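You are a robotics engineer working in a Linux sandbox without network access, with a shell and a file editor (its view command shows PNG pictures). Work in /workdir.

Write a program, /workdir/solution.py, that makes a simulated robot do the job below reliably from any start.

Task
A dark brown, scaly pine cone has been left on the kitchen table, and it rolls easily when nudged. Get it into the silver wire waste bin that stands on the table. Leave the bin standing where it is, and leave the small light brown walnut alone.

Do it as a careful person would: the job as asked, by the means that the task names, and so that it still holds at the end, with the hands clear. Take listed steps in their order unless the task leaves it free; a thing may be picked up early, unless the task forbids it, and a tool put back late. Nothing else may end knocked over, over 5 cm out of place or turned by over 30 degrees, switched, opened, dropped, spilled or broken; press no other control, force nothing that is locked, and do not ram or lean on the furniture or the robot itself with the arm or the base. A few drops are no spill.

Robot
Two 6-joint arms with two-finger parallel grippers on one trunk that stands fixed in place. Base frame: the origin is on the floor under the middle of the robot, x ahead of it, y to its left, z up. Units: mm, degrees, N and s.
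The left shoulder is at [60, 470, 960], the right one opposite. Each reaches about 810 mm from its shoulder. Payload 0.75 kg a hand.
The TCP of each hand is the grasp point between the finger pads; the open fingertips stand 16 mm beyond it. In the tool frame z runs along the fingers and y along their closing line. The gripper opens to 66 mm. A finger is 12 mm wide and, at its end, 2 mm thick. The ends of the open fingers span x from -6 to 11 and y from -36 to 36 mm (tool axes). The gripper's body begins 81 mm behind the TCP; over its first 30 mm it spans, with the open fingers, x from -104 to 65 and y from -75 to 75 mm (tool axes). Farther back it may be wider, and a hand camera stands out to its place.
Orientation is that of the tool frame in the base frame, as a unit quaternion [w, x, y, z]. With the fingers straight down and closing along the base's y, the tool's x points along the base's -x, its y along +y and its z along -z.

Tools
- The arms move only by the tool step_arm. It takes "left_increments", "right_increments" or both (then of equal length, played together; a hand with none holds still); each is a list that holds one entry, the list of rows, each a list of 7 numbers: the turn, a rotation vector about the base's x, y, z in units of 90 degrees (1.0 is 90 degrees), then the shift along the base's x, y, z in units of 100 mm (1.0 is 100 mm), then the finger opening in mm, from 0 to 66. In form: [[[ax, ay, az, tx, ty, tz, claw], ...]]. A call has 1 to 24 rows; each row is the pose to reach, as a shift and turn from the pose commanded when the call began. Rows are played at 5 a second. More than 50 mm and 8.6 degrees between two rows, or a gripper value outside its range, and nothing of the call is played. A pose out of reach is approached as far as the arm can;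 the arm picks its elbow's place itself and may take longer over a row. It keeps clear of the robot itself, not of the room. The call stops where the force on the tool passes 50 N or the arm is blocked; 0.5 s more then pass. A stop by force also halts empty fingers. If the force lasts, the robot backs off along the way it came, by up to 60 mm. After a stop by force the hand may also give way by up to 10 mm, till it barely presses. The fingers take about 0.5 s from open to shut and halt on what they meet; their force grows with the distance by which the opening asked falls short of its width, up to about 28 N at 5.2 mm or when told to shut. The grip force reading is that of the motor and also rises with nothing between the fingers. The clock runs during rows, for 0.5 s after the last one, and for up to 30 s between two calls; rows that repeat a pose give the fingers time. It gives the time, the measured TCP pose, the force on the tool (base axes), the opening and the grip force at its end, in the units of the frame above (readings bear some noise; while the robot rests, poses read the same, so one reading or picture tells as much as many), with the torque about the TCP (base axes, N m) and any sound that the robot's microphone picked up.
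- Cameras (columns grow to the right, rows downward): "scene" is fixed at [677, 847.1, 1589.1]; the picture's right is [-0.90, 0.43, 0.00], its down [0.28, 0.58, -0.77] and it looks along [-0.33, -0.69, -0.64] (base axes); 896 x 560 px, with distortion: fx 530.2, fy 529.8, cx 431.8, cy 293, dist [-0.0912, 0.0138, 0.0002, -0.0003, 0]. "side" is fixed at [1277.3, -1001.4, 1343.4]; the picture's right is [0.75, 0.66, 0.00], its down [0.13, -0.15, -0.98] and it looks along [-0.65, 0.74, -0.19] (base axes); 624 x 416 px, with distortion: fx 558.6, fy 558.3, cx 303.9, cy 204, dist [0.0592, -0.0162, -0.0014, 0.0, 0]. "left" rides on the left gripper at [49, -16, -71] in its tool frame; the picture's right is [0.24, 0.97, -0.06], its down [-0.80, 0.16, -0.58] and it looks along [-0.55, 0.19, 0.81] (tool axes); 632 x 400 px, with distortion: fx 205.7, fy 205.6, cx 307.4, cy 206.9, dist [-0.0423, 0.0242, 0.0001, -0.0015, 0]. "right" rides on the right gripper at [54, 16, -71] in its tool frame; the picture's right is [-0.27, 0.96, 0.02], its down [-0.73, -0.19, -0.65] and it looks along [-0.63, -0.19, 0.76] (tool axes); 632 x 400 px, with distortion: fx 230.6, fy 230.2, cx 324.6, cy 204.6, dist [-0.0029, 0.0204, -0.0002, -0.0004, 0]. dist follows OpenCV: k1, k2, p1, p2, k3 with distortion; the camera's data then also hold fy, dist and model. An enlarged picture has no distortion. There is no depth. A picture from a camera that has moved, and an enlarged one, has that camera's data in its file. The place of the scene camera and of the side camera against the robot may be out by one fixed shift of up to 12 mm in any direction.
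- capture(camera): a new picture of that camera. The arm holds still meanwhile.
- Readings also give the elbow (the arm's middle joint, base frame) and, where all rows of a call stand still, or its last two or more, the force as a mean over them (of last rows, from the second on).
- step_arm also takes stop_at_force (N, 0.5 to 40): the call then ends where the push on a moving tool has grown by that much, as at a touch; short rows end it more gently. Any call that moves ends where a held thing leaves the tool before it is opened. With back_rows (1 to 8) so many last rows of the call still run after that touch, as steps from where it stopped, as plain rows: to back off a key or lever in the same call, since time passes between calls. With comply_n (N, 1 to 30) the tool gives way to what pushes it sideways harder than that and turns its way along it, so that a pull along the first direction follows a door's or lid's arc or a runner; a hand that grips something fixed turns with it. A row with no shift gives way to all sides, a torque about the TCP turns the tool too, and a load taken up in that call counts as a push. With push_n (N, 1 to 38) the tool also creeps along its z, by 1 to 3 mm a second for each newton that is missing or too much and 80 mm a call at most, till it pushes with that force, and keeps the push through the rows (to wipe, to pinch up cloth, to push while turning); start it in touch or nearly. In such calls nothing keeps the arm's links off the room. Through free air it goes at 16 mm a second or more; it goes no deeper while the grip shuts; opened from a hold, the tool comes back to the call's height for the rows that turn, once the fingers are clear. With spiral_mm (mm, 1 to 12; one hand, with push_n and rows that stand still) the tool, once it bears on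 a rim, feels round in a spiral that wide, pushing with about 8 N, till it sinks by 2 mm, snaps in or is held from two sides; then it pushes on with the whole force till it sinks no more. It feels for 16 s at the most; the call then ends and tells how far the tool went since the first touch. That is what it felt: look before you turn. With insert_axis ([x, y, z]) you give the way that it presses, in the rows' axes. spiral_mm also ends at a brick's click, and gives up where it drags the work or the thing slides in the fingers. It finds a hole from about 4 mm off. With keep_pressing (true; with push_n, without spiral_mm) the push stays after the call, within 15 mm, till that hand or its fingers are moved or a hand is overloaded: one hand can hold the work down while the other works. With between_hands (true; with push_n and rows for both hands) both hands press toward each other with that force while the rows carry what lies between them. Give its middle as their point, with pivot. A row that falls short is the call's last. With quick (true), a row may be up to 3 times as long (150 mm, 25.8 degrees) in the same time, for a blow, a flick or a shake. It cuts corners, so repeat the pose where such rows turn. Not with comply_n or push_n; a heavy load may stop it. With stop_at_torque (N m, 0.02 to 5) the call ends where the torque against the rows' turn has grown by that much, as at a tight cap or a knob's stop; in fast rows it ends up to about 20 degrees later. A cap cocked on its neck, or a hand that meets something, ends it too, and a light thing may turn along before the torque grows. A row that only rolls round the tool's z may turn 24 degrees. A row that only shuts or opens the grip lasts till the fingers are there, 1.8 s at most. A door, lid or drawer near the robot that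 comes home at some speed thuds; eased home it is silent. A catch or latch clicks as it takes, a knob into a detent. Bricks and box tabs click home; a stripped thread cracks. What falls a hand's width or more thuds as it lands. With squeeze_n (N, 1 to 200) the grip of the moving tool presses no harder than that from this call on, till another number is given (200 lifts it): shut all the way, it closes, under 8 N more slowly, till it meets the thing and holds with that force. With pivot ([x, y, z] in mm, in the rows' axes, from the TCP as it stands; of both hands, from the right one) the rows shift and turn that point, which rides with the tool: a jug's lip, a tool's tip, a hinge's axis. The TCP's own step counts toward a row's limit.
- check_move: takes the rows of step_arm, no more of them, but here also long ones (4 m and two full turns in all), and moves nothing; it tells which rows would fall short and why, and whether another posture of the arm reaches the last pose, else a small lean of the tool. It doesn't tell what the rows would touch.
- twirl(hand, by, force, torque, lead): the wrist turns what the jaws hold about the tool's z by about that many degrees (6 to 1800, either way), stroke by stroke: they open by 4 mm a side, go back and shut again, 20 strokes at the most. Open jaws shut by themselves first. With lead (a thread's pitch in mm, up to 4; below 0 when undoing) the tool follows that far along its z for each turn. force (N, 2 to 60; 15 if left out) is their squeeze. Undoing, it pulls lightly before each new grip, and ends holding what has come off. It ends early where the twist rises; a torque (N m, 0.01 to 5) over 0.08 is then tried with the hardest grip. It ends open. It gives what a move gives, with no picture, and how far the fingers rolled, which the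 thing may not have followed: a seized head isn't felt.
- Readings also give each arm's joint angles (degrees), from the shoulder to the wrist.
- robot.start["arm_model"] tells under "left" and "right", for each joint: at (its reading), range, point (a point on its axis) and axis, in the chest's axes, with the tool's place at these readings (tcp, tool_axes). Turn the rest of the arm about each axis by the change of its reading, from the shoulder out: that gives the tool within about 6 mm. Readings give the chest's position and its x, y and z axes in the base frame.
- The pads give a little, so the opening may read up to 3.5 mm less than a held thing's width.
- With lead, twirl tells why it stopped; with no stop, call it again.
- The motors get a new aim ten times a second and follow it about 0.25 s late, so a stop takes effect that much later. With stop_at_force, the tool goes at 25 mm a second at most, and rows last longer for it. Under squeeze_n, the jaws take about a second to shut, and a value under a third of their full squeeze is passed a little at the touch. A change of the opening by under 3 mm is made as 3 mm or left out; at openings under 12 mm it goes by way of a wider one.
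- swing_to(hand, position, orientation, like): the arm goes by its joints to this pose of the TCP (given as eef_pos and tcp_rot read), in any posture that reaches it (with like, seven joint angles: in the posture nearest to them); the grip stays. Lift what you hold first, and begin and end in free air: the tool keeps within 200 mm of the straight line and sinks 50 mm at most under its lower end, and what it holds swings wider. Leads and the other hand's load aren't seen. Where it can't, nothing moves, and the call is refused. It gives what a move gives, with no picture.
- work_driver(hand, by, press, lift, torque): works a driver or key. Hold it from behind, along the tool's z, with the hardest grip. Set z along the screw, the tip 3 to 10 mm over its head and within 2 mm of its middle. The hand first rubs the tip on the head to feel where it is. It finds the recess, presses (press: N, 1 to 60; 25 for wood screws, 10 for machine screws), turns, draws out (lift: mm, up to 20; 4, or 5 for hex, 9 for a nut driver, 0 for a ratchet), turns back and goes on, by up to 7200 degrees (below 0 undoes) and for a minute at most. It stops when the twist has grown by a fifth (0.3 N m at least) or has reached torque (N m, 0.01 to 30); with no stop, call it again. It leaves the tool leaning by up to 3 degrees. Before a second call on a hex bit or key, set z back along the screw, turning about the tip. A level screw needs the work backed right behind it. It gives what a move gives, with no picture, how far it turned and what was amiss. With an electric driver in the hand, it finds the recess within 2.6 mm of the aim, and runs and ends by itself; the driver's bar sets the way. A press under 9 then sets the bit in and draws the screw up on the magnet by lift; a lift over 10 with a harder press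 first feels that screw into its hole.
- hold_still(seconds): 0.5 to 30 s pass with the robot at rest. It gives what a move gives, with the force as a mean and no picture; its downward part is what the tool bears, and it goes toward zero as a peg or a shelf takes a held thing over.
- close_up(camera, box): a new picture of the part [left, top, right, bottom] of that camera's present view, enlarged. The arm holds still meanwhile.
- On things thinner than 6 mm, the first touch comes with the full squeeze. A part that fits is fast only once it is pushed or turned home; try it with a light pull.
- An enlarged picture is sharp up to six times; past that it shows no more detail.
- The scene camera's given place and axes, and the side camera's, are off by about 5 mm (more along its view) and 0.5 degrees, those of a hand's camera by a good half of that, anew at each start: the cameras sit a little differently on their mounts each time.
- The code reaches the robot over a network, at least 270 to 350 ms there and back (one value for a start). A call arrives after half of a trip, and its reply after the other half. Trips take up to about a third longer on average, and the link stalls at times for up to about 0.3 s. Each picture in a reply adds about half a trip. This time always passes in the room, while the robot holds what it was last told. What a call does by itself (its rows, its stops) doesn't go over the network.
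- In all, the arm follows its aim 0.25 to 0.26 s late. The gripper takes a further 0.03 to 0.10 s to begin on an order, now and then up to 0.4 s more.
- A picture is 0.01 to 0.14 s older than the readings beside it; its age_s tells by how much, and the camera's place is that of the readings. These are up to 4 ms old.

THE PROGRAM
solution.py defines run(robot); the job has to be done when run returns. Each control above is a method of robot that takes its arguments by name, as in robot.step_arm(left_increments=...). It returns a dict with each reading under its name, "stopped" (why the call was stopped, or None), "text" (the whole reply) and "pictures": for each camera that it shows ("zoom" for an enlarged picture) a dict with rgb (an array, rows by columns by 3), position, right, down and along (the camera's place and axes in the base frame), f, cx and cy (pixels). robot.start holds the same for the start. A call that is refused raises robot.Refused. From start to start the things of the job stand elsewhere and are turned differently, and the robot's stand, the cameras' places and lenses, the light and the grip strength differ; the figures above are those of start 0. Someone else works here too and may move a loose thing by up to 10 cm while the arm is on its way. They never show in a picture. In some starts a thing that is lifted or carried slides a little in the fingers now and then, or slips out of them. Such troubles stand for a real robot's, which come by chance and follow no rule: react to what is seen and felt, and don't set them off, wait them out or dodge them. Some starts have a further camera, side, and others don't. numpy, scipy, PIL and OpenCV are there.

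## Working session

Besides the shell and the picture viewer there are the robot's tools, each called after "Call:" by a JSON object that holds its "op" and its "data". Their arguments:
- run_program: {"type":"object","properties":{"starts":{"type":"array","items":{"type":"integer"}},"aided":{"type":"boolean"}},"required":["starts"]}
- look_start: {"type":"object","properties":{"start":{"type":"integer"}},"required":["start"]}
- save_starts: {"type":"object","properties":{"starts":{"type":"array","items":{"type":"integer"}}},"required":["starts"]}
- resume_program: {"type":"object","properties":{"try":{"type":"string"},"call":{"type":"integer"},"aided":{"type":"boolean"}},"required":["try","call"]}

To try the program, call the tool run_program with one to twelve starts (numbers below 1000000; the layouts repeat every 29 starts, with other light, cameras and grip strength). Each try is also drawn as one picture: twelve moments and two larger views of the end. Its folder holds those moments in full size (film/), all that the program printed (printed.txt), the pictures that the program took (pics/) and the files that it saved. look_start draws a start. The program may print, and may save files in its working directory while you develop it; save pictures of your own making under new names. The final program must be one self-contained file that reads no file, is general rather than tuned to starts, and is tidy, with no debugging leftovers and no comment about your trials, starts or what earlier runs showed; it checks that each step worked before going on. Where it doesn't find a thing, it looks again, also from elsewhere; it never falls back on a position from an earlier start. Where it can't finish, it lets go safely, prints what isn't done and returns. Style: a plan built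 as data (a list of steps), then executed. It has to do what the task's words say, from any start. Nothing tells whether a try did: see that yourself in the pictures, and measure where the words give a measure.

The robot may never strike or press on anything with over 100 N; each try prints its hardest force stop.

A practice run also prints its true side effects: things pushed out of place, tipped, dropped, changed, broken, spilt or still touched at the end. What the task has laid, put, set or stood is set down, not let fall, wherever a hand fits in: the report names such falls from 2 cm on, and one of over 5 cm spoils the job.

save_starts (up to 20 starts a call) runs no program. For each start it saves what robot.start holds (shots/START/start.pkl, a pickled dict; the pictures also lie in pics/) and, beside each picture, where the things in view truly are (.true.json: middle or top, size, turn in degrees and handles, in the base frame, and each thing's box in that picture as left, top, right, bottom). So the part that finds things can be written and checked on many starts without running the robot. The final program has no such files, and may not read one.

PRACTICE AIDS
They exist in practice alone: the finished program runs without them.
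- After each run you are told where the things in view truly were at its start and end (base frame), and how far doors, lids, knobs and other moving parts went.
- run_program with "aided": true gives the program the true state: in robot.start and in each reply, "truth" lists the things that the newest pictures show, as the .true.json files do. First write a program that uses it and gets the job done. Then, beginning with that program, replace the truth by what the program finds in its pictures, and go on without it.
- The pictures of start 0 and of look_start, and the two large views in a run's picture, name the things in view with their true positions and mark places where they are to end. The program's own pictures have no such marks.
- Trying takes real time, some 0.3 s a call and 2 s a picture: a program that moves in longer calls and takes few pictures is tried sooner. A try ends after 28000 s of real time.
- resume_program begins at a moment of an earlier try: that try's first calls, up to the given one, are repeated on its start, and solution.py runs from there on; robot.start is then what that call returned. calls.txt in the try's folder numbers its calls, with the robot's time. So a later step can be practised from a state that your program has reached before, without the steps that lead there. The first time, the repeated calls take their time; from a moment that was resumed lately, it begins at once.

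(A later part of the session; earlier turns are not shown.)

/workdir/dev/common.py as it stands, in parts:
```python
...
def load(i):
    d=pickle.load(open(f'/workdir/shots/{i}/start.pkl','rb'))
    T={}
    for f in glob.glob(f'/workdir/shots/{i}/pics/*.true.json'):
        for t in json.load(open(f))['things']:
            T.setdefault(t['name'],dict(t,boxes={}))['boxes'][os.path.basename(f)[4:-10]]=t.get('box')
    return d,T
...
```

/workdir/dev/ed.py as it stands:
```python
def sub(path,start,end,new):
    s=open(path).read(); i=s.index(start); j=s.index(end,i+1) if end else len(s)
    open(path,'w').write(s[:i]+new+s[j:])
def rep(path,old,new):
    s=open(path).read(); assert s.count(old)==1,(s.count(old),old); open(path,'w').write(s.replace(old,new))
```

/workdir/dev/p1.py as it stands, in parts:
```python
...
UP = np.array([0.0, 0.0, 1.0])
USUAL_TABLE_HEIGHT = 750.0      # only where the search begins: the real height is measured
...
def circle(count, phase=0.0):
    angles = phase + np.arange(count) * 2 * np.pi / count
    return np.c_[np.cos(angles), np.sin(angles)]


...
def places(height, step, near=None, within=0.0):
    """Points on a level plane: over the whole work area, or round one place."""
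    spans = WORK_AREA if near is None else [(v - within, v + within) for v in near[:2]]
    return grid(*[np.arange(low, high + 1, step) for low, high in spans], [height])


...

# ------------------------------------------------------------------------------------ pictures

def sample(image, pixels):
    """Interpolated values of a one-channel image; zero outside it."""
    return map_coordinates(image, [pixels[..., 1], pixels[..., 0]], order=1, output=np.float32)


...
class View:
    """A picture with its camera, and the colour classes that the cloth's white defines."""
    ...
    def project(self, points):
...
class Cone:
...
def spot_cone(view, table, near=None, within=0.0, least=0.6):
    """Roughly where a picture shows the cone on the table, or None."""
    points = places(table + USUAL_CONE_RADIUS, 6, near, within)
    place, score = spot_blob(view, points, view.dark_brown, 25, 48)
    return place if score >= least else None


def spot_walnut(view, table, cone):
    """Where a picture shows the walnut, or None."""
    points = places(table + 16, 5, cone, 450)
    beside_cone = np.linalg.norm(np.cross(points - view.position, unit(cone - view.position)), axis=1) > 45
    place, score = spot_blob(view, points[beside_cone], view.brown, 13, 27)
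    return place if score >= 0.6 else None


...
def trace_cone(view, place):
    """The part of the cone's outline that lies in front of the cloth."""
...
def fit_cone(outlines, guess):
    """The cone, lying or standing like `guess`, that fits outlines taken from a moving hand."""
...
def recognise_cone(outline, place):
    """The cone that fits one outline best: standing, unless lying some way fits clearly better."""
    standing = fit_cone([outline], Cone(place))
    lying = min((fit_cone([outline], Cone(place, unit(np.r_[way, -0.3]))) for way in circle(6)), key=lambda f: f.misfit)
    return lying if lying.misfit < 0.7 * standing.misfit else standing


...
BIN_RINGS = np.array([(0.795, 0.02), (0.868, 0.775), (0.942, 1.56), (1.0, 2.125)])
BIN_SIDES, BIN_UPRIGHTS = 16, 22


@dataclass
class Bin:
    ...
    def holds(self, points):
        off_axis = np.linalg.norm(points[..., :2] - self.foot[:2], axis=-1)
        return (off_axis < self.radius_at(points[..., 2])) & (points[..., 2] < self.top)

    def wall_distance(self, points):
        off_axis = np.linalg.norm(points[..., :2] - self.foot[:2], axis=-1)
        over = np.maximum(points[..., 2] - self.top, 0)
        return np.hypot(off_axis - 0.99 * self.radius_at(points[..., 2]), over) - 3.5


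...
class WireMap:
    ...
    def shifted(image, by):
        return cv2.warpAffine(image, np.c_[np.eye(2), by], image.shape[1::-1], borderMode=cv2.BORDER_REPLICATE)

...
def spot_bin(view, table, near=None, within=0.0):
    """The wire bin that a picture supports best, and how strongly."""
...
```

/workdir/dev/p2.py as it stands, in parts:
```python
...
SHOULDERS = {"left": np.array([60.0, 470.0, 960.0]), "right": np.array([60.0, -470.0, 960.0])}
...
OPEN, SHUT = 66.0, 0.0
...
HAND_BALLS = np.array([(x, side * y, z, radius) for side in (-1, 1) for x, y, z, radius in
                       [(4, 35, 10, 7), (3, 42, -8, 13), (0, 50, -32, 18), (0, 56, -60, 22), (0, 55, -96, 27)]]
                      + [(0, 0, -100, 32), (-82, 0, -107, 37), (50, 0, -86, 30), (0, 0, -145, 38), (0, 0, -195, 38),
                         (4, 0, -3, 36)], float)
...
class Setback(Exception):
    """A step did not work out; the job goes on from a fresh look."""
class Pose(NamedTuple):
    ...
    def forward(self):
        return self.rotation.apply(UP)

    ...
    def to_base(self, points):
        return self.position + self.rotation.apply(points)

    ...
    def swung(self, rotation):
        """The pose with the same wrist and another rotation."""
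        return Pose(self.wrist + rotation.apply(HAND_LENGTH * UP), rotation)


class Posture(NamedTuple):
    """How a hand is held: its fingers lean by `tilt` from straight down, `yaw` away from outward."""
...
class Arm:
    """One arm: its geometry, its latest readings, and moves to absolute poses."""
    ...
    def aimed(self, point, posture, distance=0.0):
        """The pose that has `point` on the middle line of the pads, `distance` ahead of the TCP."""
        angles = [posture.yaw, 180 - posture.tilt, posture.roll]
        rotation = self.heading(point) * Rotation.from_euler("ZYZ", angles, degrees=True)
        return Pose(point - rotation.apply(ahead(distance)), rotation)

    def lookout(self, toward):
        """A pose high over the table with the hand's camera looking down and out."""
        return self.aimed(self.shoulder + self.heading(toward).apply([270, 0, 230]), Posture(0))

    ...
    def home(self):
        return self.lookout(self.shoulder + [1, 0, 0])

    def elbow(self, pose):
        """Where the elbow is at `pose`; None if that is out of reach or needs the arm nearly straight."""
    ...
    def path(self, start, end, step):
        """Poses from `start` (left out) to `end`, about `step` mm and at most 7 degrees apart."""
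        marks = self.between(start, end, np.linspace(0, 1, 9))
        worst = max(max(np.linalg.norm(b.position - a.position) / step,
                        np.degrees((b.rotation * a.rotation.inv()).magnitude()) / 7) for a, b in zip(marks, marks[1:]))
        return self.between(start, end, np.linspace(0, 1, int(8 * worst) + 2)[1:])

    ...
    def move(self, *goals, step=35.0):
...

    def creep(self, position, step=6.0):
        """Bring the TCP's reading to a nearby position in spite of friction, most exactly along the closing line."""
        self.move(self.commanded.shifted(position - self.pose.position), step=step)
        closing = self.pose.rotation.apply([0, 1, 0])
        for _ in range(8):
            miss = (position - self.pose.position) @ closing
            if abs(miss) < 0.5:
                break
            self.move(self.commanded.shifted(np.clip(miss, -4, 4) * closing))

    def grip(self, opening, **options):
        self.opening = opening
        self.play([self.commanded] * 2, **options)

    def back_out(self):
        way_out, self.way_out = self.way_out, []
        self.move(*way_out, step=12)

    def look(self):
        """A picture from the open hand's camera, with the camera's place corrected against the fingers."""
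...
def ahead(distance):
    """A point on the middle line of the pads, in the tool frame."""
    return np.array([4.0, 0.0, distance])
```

```bash
cd /workdir/dev && cat > p3.py <<'EOF'
# ------------------------------------------------------------------------- choosing safe poses

PLATFORM = np.array([(-210.0, -595.0, 775.0), (185.0, 595.0, 833.0)])       # the plate that bears the arms
WALNUT_RADIUS = 22.0
AMPLE_GAP, SAFE_GAP, LEAST_GAP = 45.0, 25.0, 12.0                           # between the arm and the bin
HOVER = 150.0                           # the cone's distance from the TCP at the first close look
# The cone is wider than the gap between the fingertips, so they pass beside its widest ring
# and then swing in under it: (how far back, how far aside) from the grasp.
DETOUR = [(35, 20), (17, 22), (0, 18), (0, 0)]


def awkwardness(posture):
    tilt, yaw, roll = np.abs(posture)
    return tilt + 0.6 * yaw + 0.2 * roll + (40 if yaw or roll else 0)


POSTURES = sorted((Posture(*angles) for angles in product(range(-20, 51, 5), range(-90, 91, 30), range(-135, 136, 15))
                   if angles[0] >= 10 or angles[1] == 0), key=awkwardness)


def grasp_depth(cone):
    """Where the cone's centre is to be ahead of the TCP: the fingertips then stand just over the table."""
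    return 25.0 - cone.ring_height


def detour(grasp):
    side = -1 if grasp.rotation.apply([1, 0, 0])[2] < -0.22 else 1
    return [grasp.shifted(-back * grasp.forward).swung(grasp.rotation * Rotation.from_rotvec([0, side * aside / 210, 0]))
            for back, aside in DETOUR]


class Grasp(NamedTuple):
    cost: float
    posture: Posture


@dataclass
class Scene:
    """What is known about the table and the things on it."""
    table: float = USUAL_TABLE_HEIGHT
    bin: Bin = None
    cone: Cone = None
    walnut: np.ndarray = None

    def gap(self, arm, pose, with_cone=True):
        """The arm's distance from the bin; minus infinity if the pose is out of reach or too near anything else."""
        balls = arm.balls(pose)
        if balls is None:
            return -np.inf
        centres, radii = (part[:None if with_cone else -1] for part in balls)
        room = [centres[:, 2] - self.table - 2, np.linalg.norm(centres - np.clip(centres, *PLATFORM), axis=1) - 6]
        if self.walnut is not None:
            room.append(np.linalg.norm(centres - self.walnut, axis=1) - WALNUT_RADIUS - 6)
        return (self.bin.wall_distance(centres) - radii).min() if (np.array(room) > radii).all() else -np.inf

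    def gap_along(self, arm, start, end):
        return min(self.gap(arm, pose) for pose in arm.path(start, end, 25))

    def way_up(self, arm, pose):
        """A pose over `pose` from which the arm can swing freely above the bin, and the gap on the way there."""
        wanted = min(self.gap(arm, pose), AMPLE_GAP) - 2
        heading = arm.heading(pose.wrist)
        best = arm.lookout(pose.wrist), -np.inf
        for back, lean in sorted(product(range(0, 271, 30), range(0, 46, 15)), key=sum):
            high = Pose(pose.position - heading.apply([back, 0, 0]),
                        Rotation.from_rotvec(heading.apply([0, -lean, 0]), degrees=True) * pose.rotation)
            lowest = (high.to_base(HAND_BALLS[:, :3])[:, 2] - HAND_BALLS[:, 3]).min()
            high = high.shifted(max(self.bin.top + AMPLE_GAP + 15 - lowest, 0) * UP)
            if high.forward[2] < -0.15 and self.gap(arm, high) > best[1]:
                best = max(best, (high, self.gap_along(arm, pose, high)), key=lambda way: way[1])
                if best[1] > wanted:
                    break
        return best

    def grasp_cost(self, arm, posture, limit=np.inf):
        """How unattractive it is to take the cone in this posture; infinite if unsafe or over `limit`."""
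        def cost(gap):
            return awkwardness(posture) + 2.5 * max(AMPLE_GAP - gap, 0) if gap >= LEAST_GAP else np.inf

        grasp = arm.aimed(self.cone.centre, posture, grasp_depth(self.cone))
        if abs(grasp.rotation.apply([0, 1, 0]) @ self.cone.axis) > 0.14:
            return np.inf
        if arm.elbow(grasp.shifted(arm.heading(grasp.wrist).apply([15, 0, 0]))) is None:
            return np.inf
        hover, halfway = (arm.aimed(self.cone.centre, posture, distance) for distance in (HOVER, HOVER / 2))
        gap = min(self.gap(arm, pose, with_cone=False) for pose in [hover, halfway, *detour(grasp)])
        return cost(min(gap, self.way_up(arm, hover)[1])) if cost(gap) < limit else np.inf

    def best_grasp(self, arm, limit=np.inf):
        """The best way for this arm to take the cone, or None."""
        best = None
        for posture in POSTURES:
            if awkwardness(posture) >= limit:
                break
            cost = self.grasp_cost(arm, posture, limit)
            if cost < limit:
                best, limit = Grasp(cost, posture), cost
        return best

    def release_pose(self, arm, least_gap):
        """The lowest pose that has the cone well inside the bin's mouth, with the hand leaning so it can slide out."""
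        outward = arm.heading(self.bin.foot).apply([1, 0, 0])
        offsets = sorted(np.linspace(-1, 1, 11) * (self.bin.radius - 66), key=abs)
        for height in np.arange(self.table + 40, self.bin.top + 110, 10):
            for tilt, offset in product(range(45, 76, 10), offsets):
                pose = arm.aimed(np.r_[self.bin.foot[:2], height] + offset * outward, Posture(tilt))
                if self.gap(arm, pose) >= least_gap and self.way_up(arm, pose)[1] >= least_gap - 2:
                    return pose
        return None

    def resting_place(self, view, giver, posture, taker):
        """A free place well inside the cloth where `giver` can set the cone down for `taker`, or None."""
        spots = places(self.table + self.cone.ring_height, 30)
        surround = np.c_[circle(16) * 110, np.full(16, -self.cone.ring_height)]
        free = sample(view.cloth, view.project(spots[:, None] + surround)).min(1) > 0
        free &= np.linalg.norm(spots - self.bin.foot, axis=1) > self.bin.radius + 90
        if self.walnut is not None:
            free &= np.linalg.norm(spots - self.walnut, axis=1) > 120
        effort = np.maximum(taker.distance(spots), 540) + 0.3 * giver.distance(spots)
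        for spot in spots[free][np.argsort(effort[free])]:
            then = replace(self, cone=replace(self.cone, centre=spot, axis=giver.aimed(spot, posture).forward * -1))
            if then.grasp_cost(giver, posture) < awkwardness(posture) + 20:
                if replace(then, cone=replace(then.cone, axis=UP)).best_grasp(taker, limit=40):
                    return spot
        return None


# ----------------------------------------------------------------------------------- the steps

class Job:
    """The robot, what it knows so far, and the steps that plans are made of."""

    def __init__(self, robot):
        self.robot = robot
        self.arms = [Arm(robot, side) for side in SHOULDERS]
        self.scene = Scene()
        self.camera_shift = None        # puts the scene camera in agreement with the arms
        self.overview = None            # its latest picture
        self.posture = None             # in which the cone is taken
        self.outlines = []              # the first and the latest outline of the cone on the way down
        self.fit = None

    def other(self, arm):
        return next(other for other in self.arms if other is not arm)

    @property
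    def least_gap(self):
        return AMPLE_GAP if self.camera_shift is None else SAFE_GAP

    def fixed_view(self, camera="scene"):
        view = View(self.robot.capture(camera=camera)["pictures"][camera])
        if camera == "scene":
            view.position += 0 if self.camera_shift is None else self.camera_shift
            self.overview = view
        return view

    def views(self):
        """Pictures of the table: from the fixed cameras, then from the empty hands as they turn about."""
        yield self.overview
        if "side" in self.robot.start["pictures"]:
            yield self.fixed_view("side")
        middle = np.array([450.0, 0.0, 0.0]) if self.scene.bin is None else self.scene.bin.foot
        free = sorted((arm for arm in self.arms if not arm.holding), key=lambda arm: arm.distance(middle))
        for arm in free:
            for toward in [middle] + [arm.shoulder * [1, across, 1] + [330, 0, 0] for across in (0, 0.7, 1.4)]:
                arm.move(arm.lookout(toward))
                yield arm.look()
                yield self.fixed_view()
            arm.move(arm.home)

    def travel(self, arm, goal):
        """Go to `goal` by way of the free air over the bin, unless it is close by."""
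        near = np.linalg.norm(goal.position - arm.commanded.position) < 130
        if near and self.scene.gap_along(arm, arm.commanded, goal) >= SAFE_GAP:
            arm.move(goal, step=25)
        else:
            arm.move(self.scene.way_up(arm, arm.commanded)[0], self.scene.way_up(arm, goal)[0], goal)

    def track_bin(self):
        """Look at the bin again; tells whether it has been moved."""
        before = self.scene.bin
        seen, support = spot_bin(self.fixed_view(), self.scene.table, before.foot, 120)
        if support >= BIN_SUPPORT and abs(seen.radius - before.radius) < 5:
            self.scene.bin = seen
        return np.linalg.norm(self.scene.bin.foot - before.foot) > 10

    def clear_hand(self, arm):
        """Take the hand up into free air; an empty one opens and goes home."""
        arm.back_out()
        if self.scene.bin is not None:
            arm.move(self.scene.way_up(arm, arm.commanded)[0], step=25)
        if not arm.holding:
            arm.opening = OPEN
            arm.move(arm.home)

    def find_bin(self):
        self.fixed_view()
        for view in self.views():
            seen, support = spot_bin(view, self.scene.table)
            if support >= BIN_SUPPORT:
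                self.scene.bin = seen
                return
        raise Setback("the bin is not to be seen")

    def find_cone(self):
        scene = self.scene
        if any(arm.holding for arm in self.arms):
            return
        for view in self.views():
            place = spot_cone(view, scene.table)
            if place is not None:
                if scene.cone is None or np.linalg.norm(place - scene.cone.centre) > 20:
                    scene.cone = Cone(place)
                self.note_walnut(view)
                return
        scene.cone = None
        raise Setback("the cone is not to be seen on the table")

    def note_walnut(self, view):
        place = spot_walnut(view, self.scene.table, self.scene.cone.centre)
        self.scene.walnut = self.scene.walnut if place is None else place

    def hover_over_cone(self, arm):
        """Hold the open hand a little way from the cone, following it if it is not where it was."""
        scene = self.scene
        for _ in range(5):
            grasp = scene.best_grasp(arm)
            if grasp is None:
                raise Setback(f"the {arm.side} hand cannot get at the cone")
            hover = arm.aimed(scene.cone.centre, grasp.posture, HOVER)
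            if np.linalg.norm(hover.position - arm.commanded.position) > 130:
                self.travel(arm, scene.way_up(arm, hover)[0])
                if self.track_bin():
                    continue
            self.travel(arm, hover)
            self.track_bin()
            view, expected = arm.look(), scene.cone.centre
            place = spot_cone(view, scene.table, expected, 160, least=0.45)
            if place is None:
                raise Setback("the cone is no longer where it was")
            self.outlines = [trace_cone(view, place)]
            traced = len(self.outlines[0].normals) >= 24
            self.fit = recognise_cone(self.outlines[0], place) if traced else None
            scene.cone = replace(self.fit.cone, centre=place) if traced else Cone(place)
            self.note_walnut(view)
            if traced and np.linalg.norm(place - expected) < 35 and scene.grasp_cost(arm, grasp.posture) < grasp.cost + 30:
                self.posture = grasp.posture
                return
        raise Setback("the hand gets no steady sight of the cone")

    def close_in(self, arm):
        """Go toward the cone in stages, measuring its place and size more exactly at each."""
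        for distance in (90, 55, 40):
            cone, skew, _ = self.fit
            before = arm.pose
            arm.creep(before.shifted(skew.inv().apply(cone.centre - before.to_base(ahead(distance)))))
            moved = arm.pose.position - before.position
            expected = replace(cone, centre=cone.centre + moved - skew.apply(moved), axis=self.scene.cone.axis)
            self.outlines[1:] = [trace_cone(arm.look(), expected.centre)]
            if len(self.outlines[1].normals) < 20:
                raise Setback("the hand has lost sight of the cone")
            self.fit = cone, skew, misfit = fit_cone(self.outlines, expected)
            if misfit > 1.3 or skew.magnitude() > 0.17 or not 26 < cone.radius < 38:
                raise Setback("the cone has moved under the hand")
        self.calibrate(cone)

    def calibrate(self, cone):
        """Take the table's height and the scene camera's error from the cone as the hand measured it."""
        scene = self.scene
        scene.cone, scene.table = cone, cone.centre[2] - cone.ring_height
        seen = spot_cone(self.overview, scene.table, cone.centre, 42, least=0.7)
        if seen is not None:
            error = (cone.centre - seen) * [1, 1, 0]
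            self.camera_shift = error + (0 if self.camera_shift is None else self.camera_shift)
            scene.bin.foot += error
        scene.bin.foot[2] = scene.table

    def straddle_cone(self, arm):
        """Bring the open fingers to both sides of the cone's widest ring without touching it."""
        cone, skew, _ = self.fit
        start = arm.pose
        grasp = start.shifted(cone.centre - start.to_base(ahead(grasp_depth(cone))))
        for pose in detour(grasp):
            arm.way_out.insert(0, arm.commanded)
            goal = Pose(start.position + skew.inv().apply(pose.position - start.position), pose.rotation)
            arm.creep(goal, rounds=2)
            if np.linalg.norm(goal.position - arm.pose.position) > 9:
                raise Setback("the fingers did not get round the cone")

    def grip_cone(self, arm):
        arm.grip(SHUT, squeeze_n=18)
        if arm.width < 2 * self.scene.cone.radius - 14:
            arm.grip(OPEN)
            raise Setback("the fingers did not close on the cone's widest part")

    def lift_cone(self, arm):
        lifted = arm.commanded.shifted(55 * UP)
        arm.way_out = []
        arm.move(lifted, step=10)
        arm.move(self.scene.way_up(arm, lifted)[0], step=25)

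    def set_cone_down(self, arm, taker):
        """Stand the cone on the table as it stood before, within reach of `taker`, and let go."""
        scene = self.scene
        spot = scene.resting_place(self.overview, arm, self.posture, taker)
        if spot is None:
            raise Setback("there is no free place to set the cone down")
        pose = arm.aimed(spot, self.posture, grasp_depth(scene.cone))
        self.travel(arm, pose.shifted(55 * UP))
        arm.creep(pose.shifted(14 * UP))
        heights = [np.inf, np.inf, arm.pose.position[2]]
        while heights[-3] - heights[-1] > 2.0 and heights[-1] > pose.position[2] - 9:
            arm.move(arm.commanded.shifted(-2.5 * UP))
            heights.append(arm.pose.position[2])
        arm.grip(OPEN)
        arm.way_out = detour(arm.commanded)[-2::-1]
        arm.way_out.append(arm.way_out[-1].shifted(-60 * pose.forward))
        scene.cone = Cone(spot)

    def carry_to_bin(self, arm):
        """Hold the cone over the bin, following the bin if it is not where it was."""
        for _ in range(4):
            self.travel(arm, self.scene.way_up(arm, self.release_pose(arm))[0])
            if not self.track_bin():
                return
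        raise Setback("the bin does not stay in one place")

    def release_pose(self, arm):
        pose = self.scene.release_pose(arm, self.least_gap)
        if pose is None:
            raise Setback(f"the {arm.side} hand cannot reach into the bin")
        return pose

    def lower_into_bin(self, arm):
        pose = self.release_pose(arm)
        entry = self.scene.way_up(arm, pose)[0]
        arm.move(entry)
        arm.way_out = [entry]
        arm.move(pose, step=12)
        if np.linalg.norm((arm.pose.position - self.scene.bin.foot)[:2]) > self.scene.bin.radius - 48:
            raise Setback("the cone is not well inside the bin's mouth")

    def let_cone_go(self, arm):
        """Open the fingers, then shut them again to feel that they are empty."""
        for _ in range(3):
            arm.grip(OPEN)
            arm.grip(SHUT, squeeze_n=8)
            if not arm.holding:
                return
        raise Setback("the cone sticks between the fingers")


# ----------------------------------------------------------------------------------- the plans

ATTEMPTS = 6


class Step(NamedTuple):
    action: Callable
    arguments: tuple = ()


def survey_plan(job):
    """Get the hands out of the way and see where things are."""
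    return [Step(job.clear_hand, (arm,)) for arm in job.arms] + [Step(job.find_bin), Step(job.find_cone)]


def pick_up_plan(job, arm):
    actions = job.hover_over_cone, job.close_in, job.straddle_cone, job.grip_cone, job.lift_cone
    return [Step(job.clear_hand, (job.other(arm),))] + [Step(action, (arm,)) for action in actions]


def delivery_plan(job):
    """Take the cone to the bin with one arm, or pass it across the table if no arm reaches both."""
    scene = job.scene
    releases = {arm: scene.release_pose(arm, SAFE_GAP) for arm in job.arms}
    efforts = {arm: 100 if pose is None else 0.05 * (pose.position[2] - scene.table) for arm, pose in releases.items()}
    if all(pose is None for pose in releases.values()):
        raise Setback("no hand reaches into the bin")
    arm = next((arm for arm in job.arms if arm.holding), None)
    steps = []
    if arm is None:
        costs = {arm: grasp.cost + efforts[arm] for arm in job.arms if (grasp := scene.best_grasp(arm))}
        if not costs:
            raise Setback("no hand can get at the cone")
        arm = min(costs, key=costs.get)
        steps += pick_up_plan(job, arm)
    if releases[arm] is None:
        giver, arm = arm, job.other(arm)
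        steps += [Step(job.set_cone_down, (giver, arm))] + pick_up_plan(job, arm)
    return steps + [Step(action, (arm,)) for action in (job.carry_to_bin, job.lower_into_bin, job.let_cone_go)]


def retreat_plan(job):
    """Set down what is still held and take the hands away."""
    return ([Step(job.set_cone_down, (arm, arm)) for arm in job.arms if arm.holding]
            + [Step(job.clear_hand, (arm,)) for arm in job.arms])


def execute(job, planner):
    """Make a plan and run its steps until one fails; tells whether all of them worked."""
    try:
        for step in planner(job):
            step.action(*step.arguments)
    except (Setback, job.robot.Refused) as setback:
        print(f"Setback: {setback}.")
        return False
    return True


def run(robot):
    job = Job(robot)
    for attempts_left in range(ATTEMPTS, -1, -1):
        if not execute(job, survey_plan):
            continue
        if job.scene.bin.holds(job.scene.cone.centre):
            print("Done: the pine cone lies in the bin.")
            return
        if attempts_left:
            execute(job, delivery_plan)
    execute(job, retreat_plan)
    print("Not done: the pine cone has not been seen in the bin.")
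EOF
cat > e1.py <<'EOF'
from ed import *
rep('p1.py','''BIN_SIDES, BIN_UPRIGHTS = 16, 22
''','''BIN_SIDES, BIN_UPRIGHTS = 16, 22
BIN_SUPPORT = 0.09                      # the least mean line strength along the wires of a real bin
''')
sub('p2.py','    def creep','        closing =','''    def creep(self, goal, rounds=1):
        """Bring the reading to a nearby pose in spite of joint friction, most exactly along the closing line."""
        for _ in range(rounds):
            swing = Rotation.from_rotvec((self.pose.rotation.inv() * goal.rotation).as_rotvec() * [0, 1, 0])
            aim = Pose(self.commanded.position + goal.position - self.pose.position, self.commanded.rotation * swing)
            self.move(aim, step=6)
''')
rep('p2.py','miss = (position - self.pose.position)','miss = (goal.position - self.pose.position)')
EOF
python e1.py && cat > build.sh <<'EOF'
#!/bin/bash
cd /workdir/dev
(cat p1.py; echo; echo; cat p2.py p3.py) > sol.py
cp sol.py ../solution.py
for x in "$@"; do cat $x >> ../solution.py; done
python -c "import ast;ast.parse(open('/workdir/solution.py').read())"
EOF
chmod +x build.sh && ./build.sh && cat > t_plan.py <<'EOF'
import sys,time
from common import *
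from sol import *
class Rb: pass
for i in [int(a) for a in sys.argv[1:]] or range(29):
    d,T=load(i);r=Rb();r.start=d;job=Job(r);s=job.scene
    c=T['pine cone'];b=T['wire waste basket'];z=c['foot_top_z'][0];v=View(d['pictures']['scene'])
    s.table=z;s.bin=Bin(np.r_[b['centre'][:2],z],.492*b['size'][0]);s.cone=Cone(np.r_[c['centre'][:2],z+32]);s.walnut=spot_walnut(v,z,s.cone.centre)
    o=[i];t=time.time();G={}
    for a in job.arms:
        g=s.best_grasp(a);p=s.release_pose(a,SAFE_GAP);G[a]=g
        o.append('| %s %d/%d %s %s'%(a.side[0],a.distance(s.cone.centre),a.distance(s.bin.foot),g and (round(g.cost),*g.posture),p and 'h%d o%d t%d'%(p.position[2]-z,a.distance(p.position)-a.distance(s.bin.foot),round(np.degrees(np.arccos(-p.forward[2]))))))
    o.append('%.1fs'%(time.time()-t))
    try:
        P=delivery_plan(job);a=P[1].arguments[0];o.append(a.side)
        if len(P)>10:
            t=time.time();sp=s.resting_place(v,a,G[a].posture,job.other(a));o+=['relay',sp,'%.1fs'%(time.time()-t)]
    except Setback as e: o.append(e)
    print(*o)
EOF
python t_plan.py
```

```text
0 | l 639/502 (20, 20, 0, 0) h192 o53 t45 | r 438/934 (0, 0, 0, 0) None 0.2s left
1 | l 723/501 None h192 o53 t45 | r 680/831 (35, 35, 0, 0) None 0.2s right relay [300.     0.   789.72] 0.0s
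2 | l 577/666 (5, 5, 0, 0) h192 o49 t45 | r 906/667 None h192 o49 t45 0.3s left
3 | l 740/667 None h182 o45 t45 | r 372/770 (0, 0, 0, 0) h303 o-50 t55 0.2s right
4 | l 596/451 (152, 30, 60, 0) h192 o52 t45 | r 491/693 (40, 40, 0, 0) h243 o39 t55 0.5s right
5 | l 612/502 (58, 15, 0, 0) h192 o53 t45 | r 564/818 (10, 10, 0, 0) h353 o-62 t75 0.2s right
6 | l 611/634 (15, 15, 0, 0) h202 o43 t45 | r 1052/588 None h192 o56 t45 0.3s left
7 | l 825/557 None h192 o53 t45 | r 355/635 (0, 0, 0, 0) h192 o53 t45 0.2s right
8 | l 538/906 (0, 0, 0, 0) None | r 667/428 (30, 30, 0, 0) h182 o48 t45 0.2s right
9 | l 741/452 None h182 o47 t45 | r 467/759 (0, 0, 0, 0) h303 o-53 t55 0.2s right
10 | l 1014/843 None None | r 276/602 (0, 0, 0, 0) h192 o52 t45 0.2s right
11 | l 1327/1351 None None | r 636/486 (20, 20, 0, 0) h192 o38 t45 0.2s right
12 | l 492/678 (5, 5, 0, 0) h212 o29 t45 | r 763/573 None h192 o55 t45 0.3s left
13 | l 546/440 (46, 0, 0, -30) h182 o43 t45 | r 470/916 (46, 0, 0, 30) None 0.2s left
14 | l 718/519 None h182 o44 t45 | r 406/695 (0, 0, 0, 0) h223 o44 t55 0.3s right
15 | l 625/719 (15, 15, 0, 0) h283 o28 t65 | r 801/1179 None None 0.2s left
16 | l 603/541 (10, 10, 0, 0) h182 o47 t45 | r 472/856 (0, 0, 0, 0) None 0.1s left
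17 | l 818/552 None h192 o54 t45 | r 614/823 (15, 15, 0, 0) None 0.2s right relay [270.   -30.   777.72] 0.0s
18 | l 580/446 (5, 5, 0, 0) h182 o43 t45 | r 598/844 (10, 10, 0, 0) None 0.1s left
19 | l 831/496 None h192 o53 t45 | r 270/704 (0, 0, 0, 0) h263 o52 t65 0.3s right
20 | l 702/579 None h182 o48 t45 | r 569/806 (5, 5, 0, 0) h343 o-55 t75 0.3s right
21 | l 727/555 None h192 o39 t45 | r 411/689 (0, 0, 0, 0) h223 o50 t55 0.3s right
22 | l 502/700 (0, 0, 0, 0) h243 o51 t65 | r 799/464 None h192 o42 t45 0.3s left
23 | l 578/477 (77, 10, -30, 45) h182 o49 t45 | r 441/753 (51, -5, 0, 30) h313 o-32 t55 0.4s right
24 | l 795/665 None h202 o42 t45 | r 511/716 (19, 10, 0, 0) h273 o40 t65 0.5s right
25 | l 672/536 (30, 30, 0, 0) h192 o53 t45 | r 489/840 (0, 0, 0, 0) None 0.2s left
26 | l 798/455 None h192 o49 t45 | r 439/676 (0, 0, 0, 0) h202 o37 t45 0.3s right
27 | l 707/581 (63, 45, 0, 0) h192 o53 t45 | r 621/885 (15, 15, 0, 0) None 0.2s left
28 | l 706/468 None h182 o47 t45 | r 625/825 (15, 15, 0, 0) None 0.2s right relay [300.     0.   785.72] 0.0s
```

```bash
cd /workdir/dev && cat > e1.py <<'EOF'
from ed import *
rep('p3.py','''        free &= np.linalg.norm(spots - self.bin.foot''','''        free &= spots[:, 0] > PLATFORM[1, 0] + 130
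        free &= np.linalg.norm(spots - self.bin.foot''')
EOF
python e1.py && cat > xlog.py <<'EOF'


import time as _t
LOG=open('log.txt','w')
np.set_printoptions(precision=1,suppress=True,linewidth=200)
def log(*a): print(*a,file=LOG,flush=True)
def _wrap(name):
    f=getattr(Job,name)
    def g(self,*a):
        t=_t.process_time()
        try: r=f(self,*a)
        except Exception as e:
            log('!!',name,repr(e));raise
        o=[name,'%.1fs'%(_t.process_time()-t)];s=self.scene
        if a and isinstance(a[0],Arm):
            A=a[0];o+=[A.side,'t=%.0f'%A.readings['time'],A.pose.position,'miss',A.heading(A.pose.position).inv().apply(A.pose.position-A.commanded.position),'w',A.width,A.readings.get('heard') or '']
        if name in('find_bin','track_bin','calibrate'): o+=[s.bin.foot,'R%.1f'%s.bin.radius,r,self.camera_shift]
        if name in('find_cone','hover_over_cone','calibrate') and s.cone: o+=['cone',s.cone.centre,s.cone.axis,'wal',s.walnut,self.posture]
        log(*o);return r
    setattr(Job,name,g)
for n in 'track_bin clear_hand find_bin find_cone hover_over_cone close_in calibrate straddle_cone grip_cone lift_cone set_cone_down carry_to_bin lower_into_bin let_cone_go'.split(): _wrap(n)
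_fit=fit_cone
def fit_cone(o,g):
    r=_fit(o,g)
    if len(o)>1: log('   fit n%d m%.2f R%.1f sl%.2f'%(len(o[-1].normals),r.misfit,r.cone.radius,r.cone.slimness),r.cone.centre,r.cone.axis,r.skew.as_rotvec(degrees=True))
    else: LOG.write(' m%.2f'%r.misfit)
    return r
_sb=spot_bin
def spot_bin(*a):
    r=_sb(*a);LOG.write(' [bin %.3f] '%r[1]);return r
_bl=spot_blob
def spot_blob(*a):
    r=_bl(*a);LOG.write(' [blob%d %.2f] '%(a[3],r[1]));return r
_cr=Arm.creep
def _creep(self,goal,**k):
    t=self.readings['time'];_cr(self,goal,**k)
    log('   creep %.0fs'%(self.readings['time']-t),goal.rotation.inv().apply(self.pose.position-goal.position),(goal.rotation.inv()*self.pose.rotation).as_rotvec(degrees=True))
Arm.creep=_creep
_gr=Arm.grip
def _grip(self,o,**k):
    _gr(self,o,**k);log('   grip',o,self.width,self.readings.get('heard') or '')
Arm.grip=_grip
EOF
./build.sh xlog.py
```

```text
(no output)
```

Call:
{"op": "run_program", "data": {"starts": [0,2,3,4,8,13]}}

```text
start 0: the program ran to its end; ended at 101 s after 56 calls; force stops 0; side effects: none; picture: runs/008_start0/film.png
truly, at the start (base frame, mm): pine cone middle [318.0, -115.0, 784.0], turned -110.0 degrees; wire waste basket middle [543.0, 330.0, 889.0], turned 165.0 degrees
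truly, at the end (base frame, mm): pine cone middle [603.0, 316.0, 789.0], turned -61.0 degrees; wire waste basket middle [544.0, 330.0, 889.0], turned 165.0 degrees
Done: the pine cone lies in the bin.

start 2: the program ran to its end; ended at 112 s after 67 calls; force stops 0; side effects: none; picture: runs/008_start2/film.png
truly, at the start (base frame, mm): pine cone middle [598.0, 260.0, 781.0], turned -116.0 degrees; wire waste basket middle [533.0, 1.0, 877.0], turned -144.0 degrees
truly, at the end (base frame, mm): pine cone middle [501.0, 20.0, 772.0], turned -135.0 degrees; wire waste basket middle [533.0, 1.0, 877.0], turned -144.0 degrees
Done: the pine cone lies in the bin.

start 3: the program ran to its end; ended at 101 s after 60 calls; force stops 0; side effects: none; picture: runs/008_start3/film.png
truly, at the start (base frame, mm): pine cone middle [334.0, -218.0, 788.0], turned 108.0 degrees; wire waste basket middle [601.0, 79.0, 881.0], turned 30.0 degrees
truly, at the end (base frame, mm): pine cone middle [640.0, 99.0, 783.0], turned 163.0 degrees; wire waste basket middle [600.0, 78.0, 881.0], turned 30.0 degrees
Done: the pine cone lies in the bin.

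start 4: the program ran to its end; ended at 95 s after 52 calls; force stops 0; side effects: none; picture: runs/008_start4/film.png
truly, at the start (base frame, mm): pine cone middle [332.0, -61.0, 784.0], turned 8.0 degrees; wire waste basket middle [376.0, 147.0, 885.0], turned 75.0 degrees
truly, at the end (base frame, mm): pine cone middle [407.0, 140.0, 778.0], turned 21.0 degrees; wire waste basket middle [376.0, 147.0, 885.0], turned 75.0 degrees
Done: the pine cone lies in the bin.

start 8: the program ran to its end; ended at 104 s after 58 calls; force stops 0; side effects: none; picture: runs/008_start8/film.png
truly, at the start (base frame, mm): pine cone middle [434.0, 83.0, 788.0], turned -57.0 degrees; wire waste basket middle [468.0, -339.0, 887.0], turned 38.0 degrees
truly, at the end (base frame, mm): pine cone middle [503.0, -334.0, 792.0], turned -100.0 degrees; wire waste basket middle [468.0, -338.0, 887.0], turned 38.0 degrees
Done: the pine cone lies in the bin.

start 13: the program ran to its end; ended at 242 s after 134 calls; force stops 0; side effects: none; picture: runs/008_start13/film.png
truly, at the start (base frame, mm): pine cone middle [254.0, -41.0, 794.0], turned -117.0 degrees; wire waste basket middle [482.0, 344.0, 883.0], turned 92.0 degrees
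truly, at the end (base frame, mm): pine cone middle [452.0, 339.0, 788.0], turned 38.0 degrees; wire waste basket middle [483.0, 344.0, 883.0], turned 92.0 degrees
Setback: the fingers did not get round the cone.
Setback: the fingers did not get round the cone.
Done: the pine cone lies in the bin.
```

```bash
cd /workdir/runs && cat 008_start4/log.txt && echo ------- && cat 008_start13/log.txt
```

```text
clear_hand 0.0s left t=1 [ 330.   469.8 1188. ] miss [-4.  -0.2 -2. ] w 66.0 
clear_hand 0.0s right t=2 [ 331.6 -470.  1188.4] miss [-2.4  0.  -1.6] w 66.0 
 [bin 0.236] find_bin 4.2s [385.  138.8 750. ] R126.7 None None
 [blob25 1.00]  [blob13 0.03] find_cone 0.0s cone [343.2 -67.2 782. ] [0. 0. 1.] wal None None
clear_hand 0.0s left t=10 [ 331.2  469.6 1189. ] miss [-2.8 -0.4 -1. ] w 66.0 
 [bin 0.236] track_bin 2.5s [385.  138.8 750. ] R126.7 False None
 [bin 0.240] track_bin 2.2s [385.  138.7 750. ] R126.7 False None
 [blob25 1.00]  m0.61 m1.04 m1.01 m1.01 m1.48 m1.47 m1.48 [blob13 1.00] hover_over_cone 6.1s right t=19 [ 288.4 -145.1  904. ] miss [-1.9  0.   4.5] w 66.0  cone [348.2 -53.2 782. ] [ 0. -0.  1.] wal [ 395.7 -208.2  766. ] Posture(tilt=40, yaw=0, roll=0)
   creep 9s [  6.   -0.4 -18.5] [-0.4  0.7  0.2]
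   fit n37 m0.66 R32.0 sl1.04 [338.8 -64.3 783.4] [ 0.1 -0.   1. ] [3.5 0.9 1.4]
   creep 5s [ 1.3  0.1 -0.5] [ 0.4  0.3 -0.1]
   fit n36 m0.73 R32.5 sl1.02 [339.5 -65.3 782.1] [0. 0. 1.] [2.6 0.1 1.1]
   creep 4s [ 0.3 -0.1  0.3] [ 0.1 -0.1  0.2]
   fit n26 m0.56 R31.7 sl1.04 [337.4 -67.9 783.8] [ 0. -0.  1.] [ 2.4 -0.   1. ]
 [blob25 1.00] calibrate 0.0s [379.  139.7 751.8] R126.7 None [-6.  1.  0.] cone [337.4 -67.9 783.8] [ 0. -0.  1.] wal [ 395.7 -208.2  766. ] Posture(tilt=40, yaw=0, roll=0)
close_in 0.2s right t=37 [327.1 -84.2 814.7] miss [ 0.8 -0.6 -0.2] w 66.0 
   creep 4s [-0.7  0.3  1.2] [-0.3 -0.1 -0.3]
   creep 6s [-0.2  0.2  1.3] [ 0.1 -0.1 -0. ]
   creep 2s [-0.9  0.4  0.9] [ 0.4 -0.   0.2]
   creep 7s [ 2.  -0.2  1.2] [0.3 0.4 0.3]
straddle_cone 0.1s right t=57 [341.8 -64.1 777.8] miss [ 3.1  0.5 -2.1] w 66.0 
   grip 0.0 59.8 
grip_cone 0.0s right t=58 [341.4 -63.8 777.8] miss [ 3.2  1.  -2.1] w 59.8 
lift_cone 0.0s right t=64 [ 345.2  -57.1 1097.1] miss [ 10.8   1.7 -20. ] w 59.8 
 [bin 0.223] track_bin 2.3s [380.1 138.  751.8] R126.5 False [-6.  1.  0.]
carry_to_bin 2.4s right t=67 [ 393.   163.2 1121.7] miss [ 6.5 -1.5 -6.8] w 59.8 
lower_into_bin 0.1s right t=74 [404.3 187.3 968.1] miss [ 4.3  1.5 -6.9] w 58.5 
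   grip 66.0 66.0 thud
   grip 0.0 0.0 
let_cone_go 0.0s right t=81 [405.1 187.8 965.2] miss [ 5.1  1.  -9.8] w 0.0 
clear_hand 0.0s left t=84 [ 331.3  469.6 1189.2] miss [-2.7 -0.4 -0.8] w 66.0 
clear_hand 0.0s right t=94 [ 343.4 -462.8 1187.2] miss [ 9.6  7.  -2.8] w 66.0 
 [bin 0.232] find_bin 3.9s [380.2 138.1 751.8] R126.6 None [-6.  1.  0.]
 [blob25 0.72]  [blob13 0.23] find_cone 0.0s cone [400.  140.  783.8] [0. 0. 1.] wal [ 395.7 -208.2  766. ] Posture(tilt=40, yaw=0, roll=0)
-------
clear_hand 0.0s left t=2 [ 337.1  470.4 1187.2] miss [ 3.1  0.4 -2.8] w 65.9 
clear_hand 0.0s right t=3 [ 332.4 -470.6 1188. ] miss [-1.6 -0.6 -2. ] w 65.9 
 [bin 0.176] find_bin 5.0s [473.9 357.9 750. ] R118.4 None None
 [blob25 1.00]  [blob13 1.00] find_cone 0.0s cone [241.2 -26.4 782. ] [0. 0. 1.] wal [ 423.7 -181.4  766. ] None
clear_hand 0.0s right t=11 [ 333.1 -470.3 1188.9] miss [-0.9 -0.3 -1.1] w 65.9 
 [bin 0.179] track_bin 2.0s [473.9 357.9 750. ] R118.4 False None
 [bin 0.179] track_bin 2.1s [473.9 357.9 750. ] R118.4 False None
 [blob25 1.00]  m0.36 m0.43 m0.40 m0.36 m0.38 m0.37 m0.40 [blob13 0.20] hover_over_cone 4.5s left t=23 [236.2 -26.3 933.4] miss [-1.8 -0.7  1.4] w 65.9  cone [254.5 -43.2 782. ] [-0. -0.  1.] wal [ 423.7 -181.4  766. ] Posture(tilt=0, yaw=0, roll=90)
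   creep 8s [-1.3 -0.3  6.3] [ 0.5 -0.  -0.1]
   fit n48 m0.37 R34.8 sl0.99 [251.9 -44.5 776.3] [-0. -0.  1.] [-0.2 -0.5  0.1]
   creep 11s [1.3 0.5 0.8] [0.1 0.  0.1]
   fit n48 m0.35 R34.2 sl0.97 [252.5 -43.7 780. ] [-0. -0.  1.] [-0.1 -0.1  0. ]
   creep 2s [ 0.2 -0.3 -2.8] [-0.3 -0.1  0. ]
   fit n42 m0.33 R34.2 sl0.99 [252.9 -43.9 780. ] [-0. -0.  1.] [-0.   0.1 -0. ]
 [blob25 1.00] calibrate 0.0s [484.9 340.9 747.3] R118.4 None [ 11. -17.   0.] cone [252.9 -43.9 780. ] [-0. -0.  1.] wal [ 423.7 -181.4  766. ] Posture(tilt=0, yaw=0, roll=90)
close_in 0.3s left t=43 [249.7 -45.7 822.9] miss [-3.4 -0.5 -2.8] w 65.9 
   creep 7s [ 0.5 -0.4  4.2] [ 0.2  0.4 -0.1]
   creep 8s [-1.2 -0.2  2.9] [ 0.2 -0.1  0.2]
   creep 6s [0.7 0.3 1.9] [-0.4  0.1 -0.1]
   creep 6s [-9.2  0.3 -1.7] [ 0.5 -0.7 -0.1]
!! straddle_cone Setback('the fingers did not get round the cone')
clear_hand 0.0s left t=82 [ 339.4  470.4 1186.5] miss [ 5.4  0.4 -3.5] w 65.9 
clear_hand 0.0s right t=84 [ 333.1 -470.3 1189. ] miss [-0.9 -0.3 -1. ] w 65.9 
 [bin 0.176] find_bin 5.0s [483.9 342.3 747.3] R118.7 None [ 11. -17.   0.]
 [blob25 1.00]  [blob13 1.00] find_cone 0.0s cone [252.9 -43.9 780. ] [-0. -0.  1.] wal [ 430.4 -198.9  763.3] Posture(tilt=0, yaw=0, roll=90)
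clear_hand 0.0s right t=92 [ 333.1 -470.3 1189. ] miss [-0.9 -0.3 -1. ] w 65.9 
 [bin 0.177] track_bin 2.4s [483.9 342.2 747.3] R118.7 False [ 11. -17.   0.]
 [bin 0.175] track_bin 2.4s [483.9 342.3 747.3] R118.7 False [ 11. -17.   0.]
 [blob25 1.00]  m0.41 m0.44 m0.40 m0.42 m0.40 m0.39 m0.36 [blob13 1.00]  [bin 0.178] track_bin 2.4s [484.  342.3 747.3] R118.7 False [ 11. -17.   0.]
 [blob25 1.00]  m0.49 m0.48 m0.52 m0.48 m0.50 m0.49 m0.95 [blob13 0.19] hover_over_cone 7.7s left t=110 [252.2 -40.9 924.9] miss [0. 0. 0.] w 65.9  cone [235.4 -40.7 779.3] [0. 0. 1.] wal [ 438.3 -195.5  763.3] Posture(tilt=-5, yaw=0, roll=120)
   creep 11s [ -2.5  -0.5 -11.9] [-0.8 -0.3  1. ]
   fit n48 m0.44 R33.6 sl1.00 [237.  -42.5 786. ] [-0.   0.1  1. ] [ 0.  -0.5  0.1]
   creep 4s [ 0.   0.  -8.2] [0.1 0.8 0.2]
   fit n48 m0.46 R33.8 sl1.03 [236.8 -42.2 783.8] [-0.   0.1  1. ] [ 0.  -0.2  0. ]
   creep 8s [-0.7 -0.3  2.1] [-0.1 -0.3  0. ]
   fit n42 m0.41 R34.0 sl1.02 [236.4 -41.6 783. ] [-0.  0.  1.] [-0.1 -0.2  0. ]
 [blob25 1.00] calibrate 0.0s [484.  345.3 749.2] R118.7 None [ 11. -14.   0.] cone [236.4 -41.6 783. ] [-0.  0.  1.] wal [ 438.3 -195.5  763.3] Posture(tilt=-5, yaw=0, roll=120)
close_in 0.3s left t=133 [235.9 -40.3 821.9] miss [-2.3 -1.6  1.1] w 65.9 
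   creep 4s [ 0.6 -0.4 -0. ] [0.1 0.1 0.1]
   creep 3s [ 0.9 -0.4 -4.5] [ 0.3 -0.3  0.1]
   creep 3s [  6.1  -0.4 -21.5] [0.3 0.8 0. ]
!! straddle_cone Setback('the fingers did not get round the cone')
clear_hand 0.0s left t=153 [ 337.9  468.9 1187.4] miss [ 3.9 -1.1 -2.6] w 65.9 
clear_hand 0.0s right t=155 [ 333.2 -470.3 1189.2] miss [-0.8 -0.3 -0.8] w 65.9 
 [bin 0.175] find_bin 5.2s [484.6 344.3 749.2] R118.5 None [ 11. -14.   0.]
 [blob25 1.00]  [blob13 1.00] find_cone 0.0s cone [236.4 -41.6 783. ] [-0.  0.  1.] wal [ 433.9 -196.6  765.2] Posture(tilt=-5, yaw=0, roll=120)
clear_hand 0.0s right t=163 [ 333.2 -470.3 1189.2] miss [-0.8 -0.3 -0.8] w 65.9 
 [bin 0.177] track_bin 2.3s [484.6 344.3 749.2] R118.5 False [ 11. -14.   0.]
 [bin 0.176] track_bin 2.2s [484.6 344.3 749.2] R118.5 False [ 11. -14.   0.]
 [blob25 1.00]  m0.41 m0.85 m0.39 m0.41 m0.40 m0.42 m0.41 [blob13 0.00] hover_over_cone 4.8s left t=176 [236.9 -51.4 928.2] miss [-1.7  0.8 -4.4] w 65.9  cone [231.6 -34.4 781.2] [0. 0. 1.] wal [ 433.9 -196.6  765.2] Posture(tilt=-5, yaw=0, roll=120)
   creep 6s [ 0.  -0.8 18.9] [ 1.8 -1.   0. ]
   fit n48 m0.36 R34.3 sl1.02 [230.9 -34.6 778.6] [ 0. -0.  1.] [-0.2  0.1  0. ]
   creep 3s [-0.5 -0.5 -8.5] [-0.7  0.4  0.1]
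   fit n40 m0.35 R33.9 sl1.00 [231.6 -34.5 781.6] [ 0. -0.  1.] [-0.4  0.1  0. ]
   creep 6s [-1.2 -0.1 -3. ] [-0.4  0.2  0. ]
   fit n38 m0.35 R34.1 sl1.01 [231.2 -34.7 780. ] [ 0. -0.  1.] [-0.2  0.   0. ]
 [blob25 1.00] calibrate 0.0s [484.6 341.3 746.6] R118.5 None [ 11. -17.   0.] cone [231.2 -34.7 780. ] [ 0. -0.  1.] wal [ 433.9 -196.6  765.2] Posture(tilt=-5, yaw=0, roll=120)
close_in 0.3s left t=190 [227.7 -38.3 824.6] miss [ -6.2   1.3 -11.4] w 65.9 
   creep 4s [-1.   0.1  3.8] [-0.6  0.1  0.3]
   creep 3s [-0.1 -0.3 -0.1] [-1.2  0.2  0.1]
   creep 3s [ 0.8 -0.3 -1. ] [-1.2  0.  -0.3]
   creep 3s [ 5.2  0.1 -1. ] [-1.8  0.4 -1. ]
straddle_cone 0.0s left t=202 [232.2 -34.  772.6] miss [ 5.3 10.   3.5] w 65.9 
   grip 0.0 61.6 
grip_cone 0.0s left t=204 [229.3 -33.9 772.5] miss [4.2 7.3 3.4] w 61.6 
lift_cone 0.0s left t=209 [ 219.6  -33.9 1087. ] miss [ 1.2 -1.9 -4.3] w 61.6 
 [bin 0.139] track_bin 2.4s [483.7 342.7 746.6] R118.8 False [ 11. -17.   0.]
carry_to_bin 2.6s left t=216 [ 530.5  324.9 1081.9] miss [  3.8  -2.4 -13.3] w 61.6 
lower_into_bin 0.1s left t=224 [526.2 329.2 931. ] miss [-0.5 -0.7  1.5] w 61.6 
   grip 66.0 65.9 thud
   grip 0.0 0.2 
let_cone_go 0.0s left t=232 [525.6 328.4 930.3] miss [-0.8 -1.6  0.8] w 0.2 
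clear_hand 0.0s left t=239 [ 338.9  468.4 1184.1] miss [ 4.9 -1.6 -5.9] w 65.9 
clear_hand 0.0s right t=242 [ 333.2 -470.3 1189.3] miss [-0.8 -0.3 -0.7] w 65.9 
 [bin 0.182] find_bin 5.3s [484.5 342.4 746.6] R118.6 None [ 11. -17.   0.]
 [blob25 0.68]  [blob13 0.05] find_cone 0.0s cone [450.  330.  778.6] [0. 0. 1.] wal [ 433.9 -196.6  765.2] Posture(tilt=-5, yaw=0, roll=120)
```

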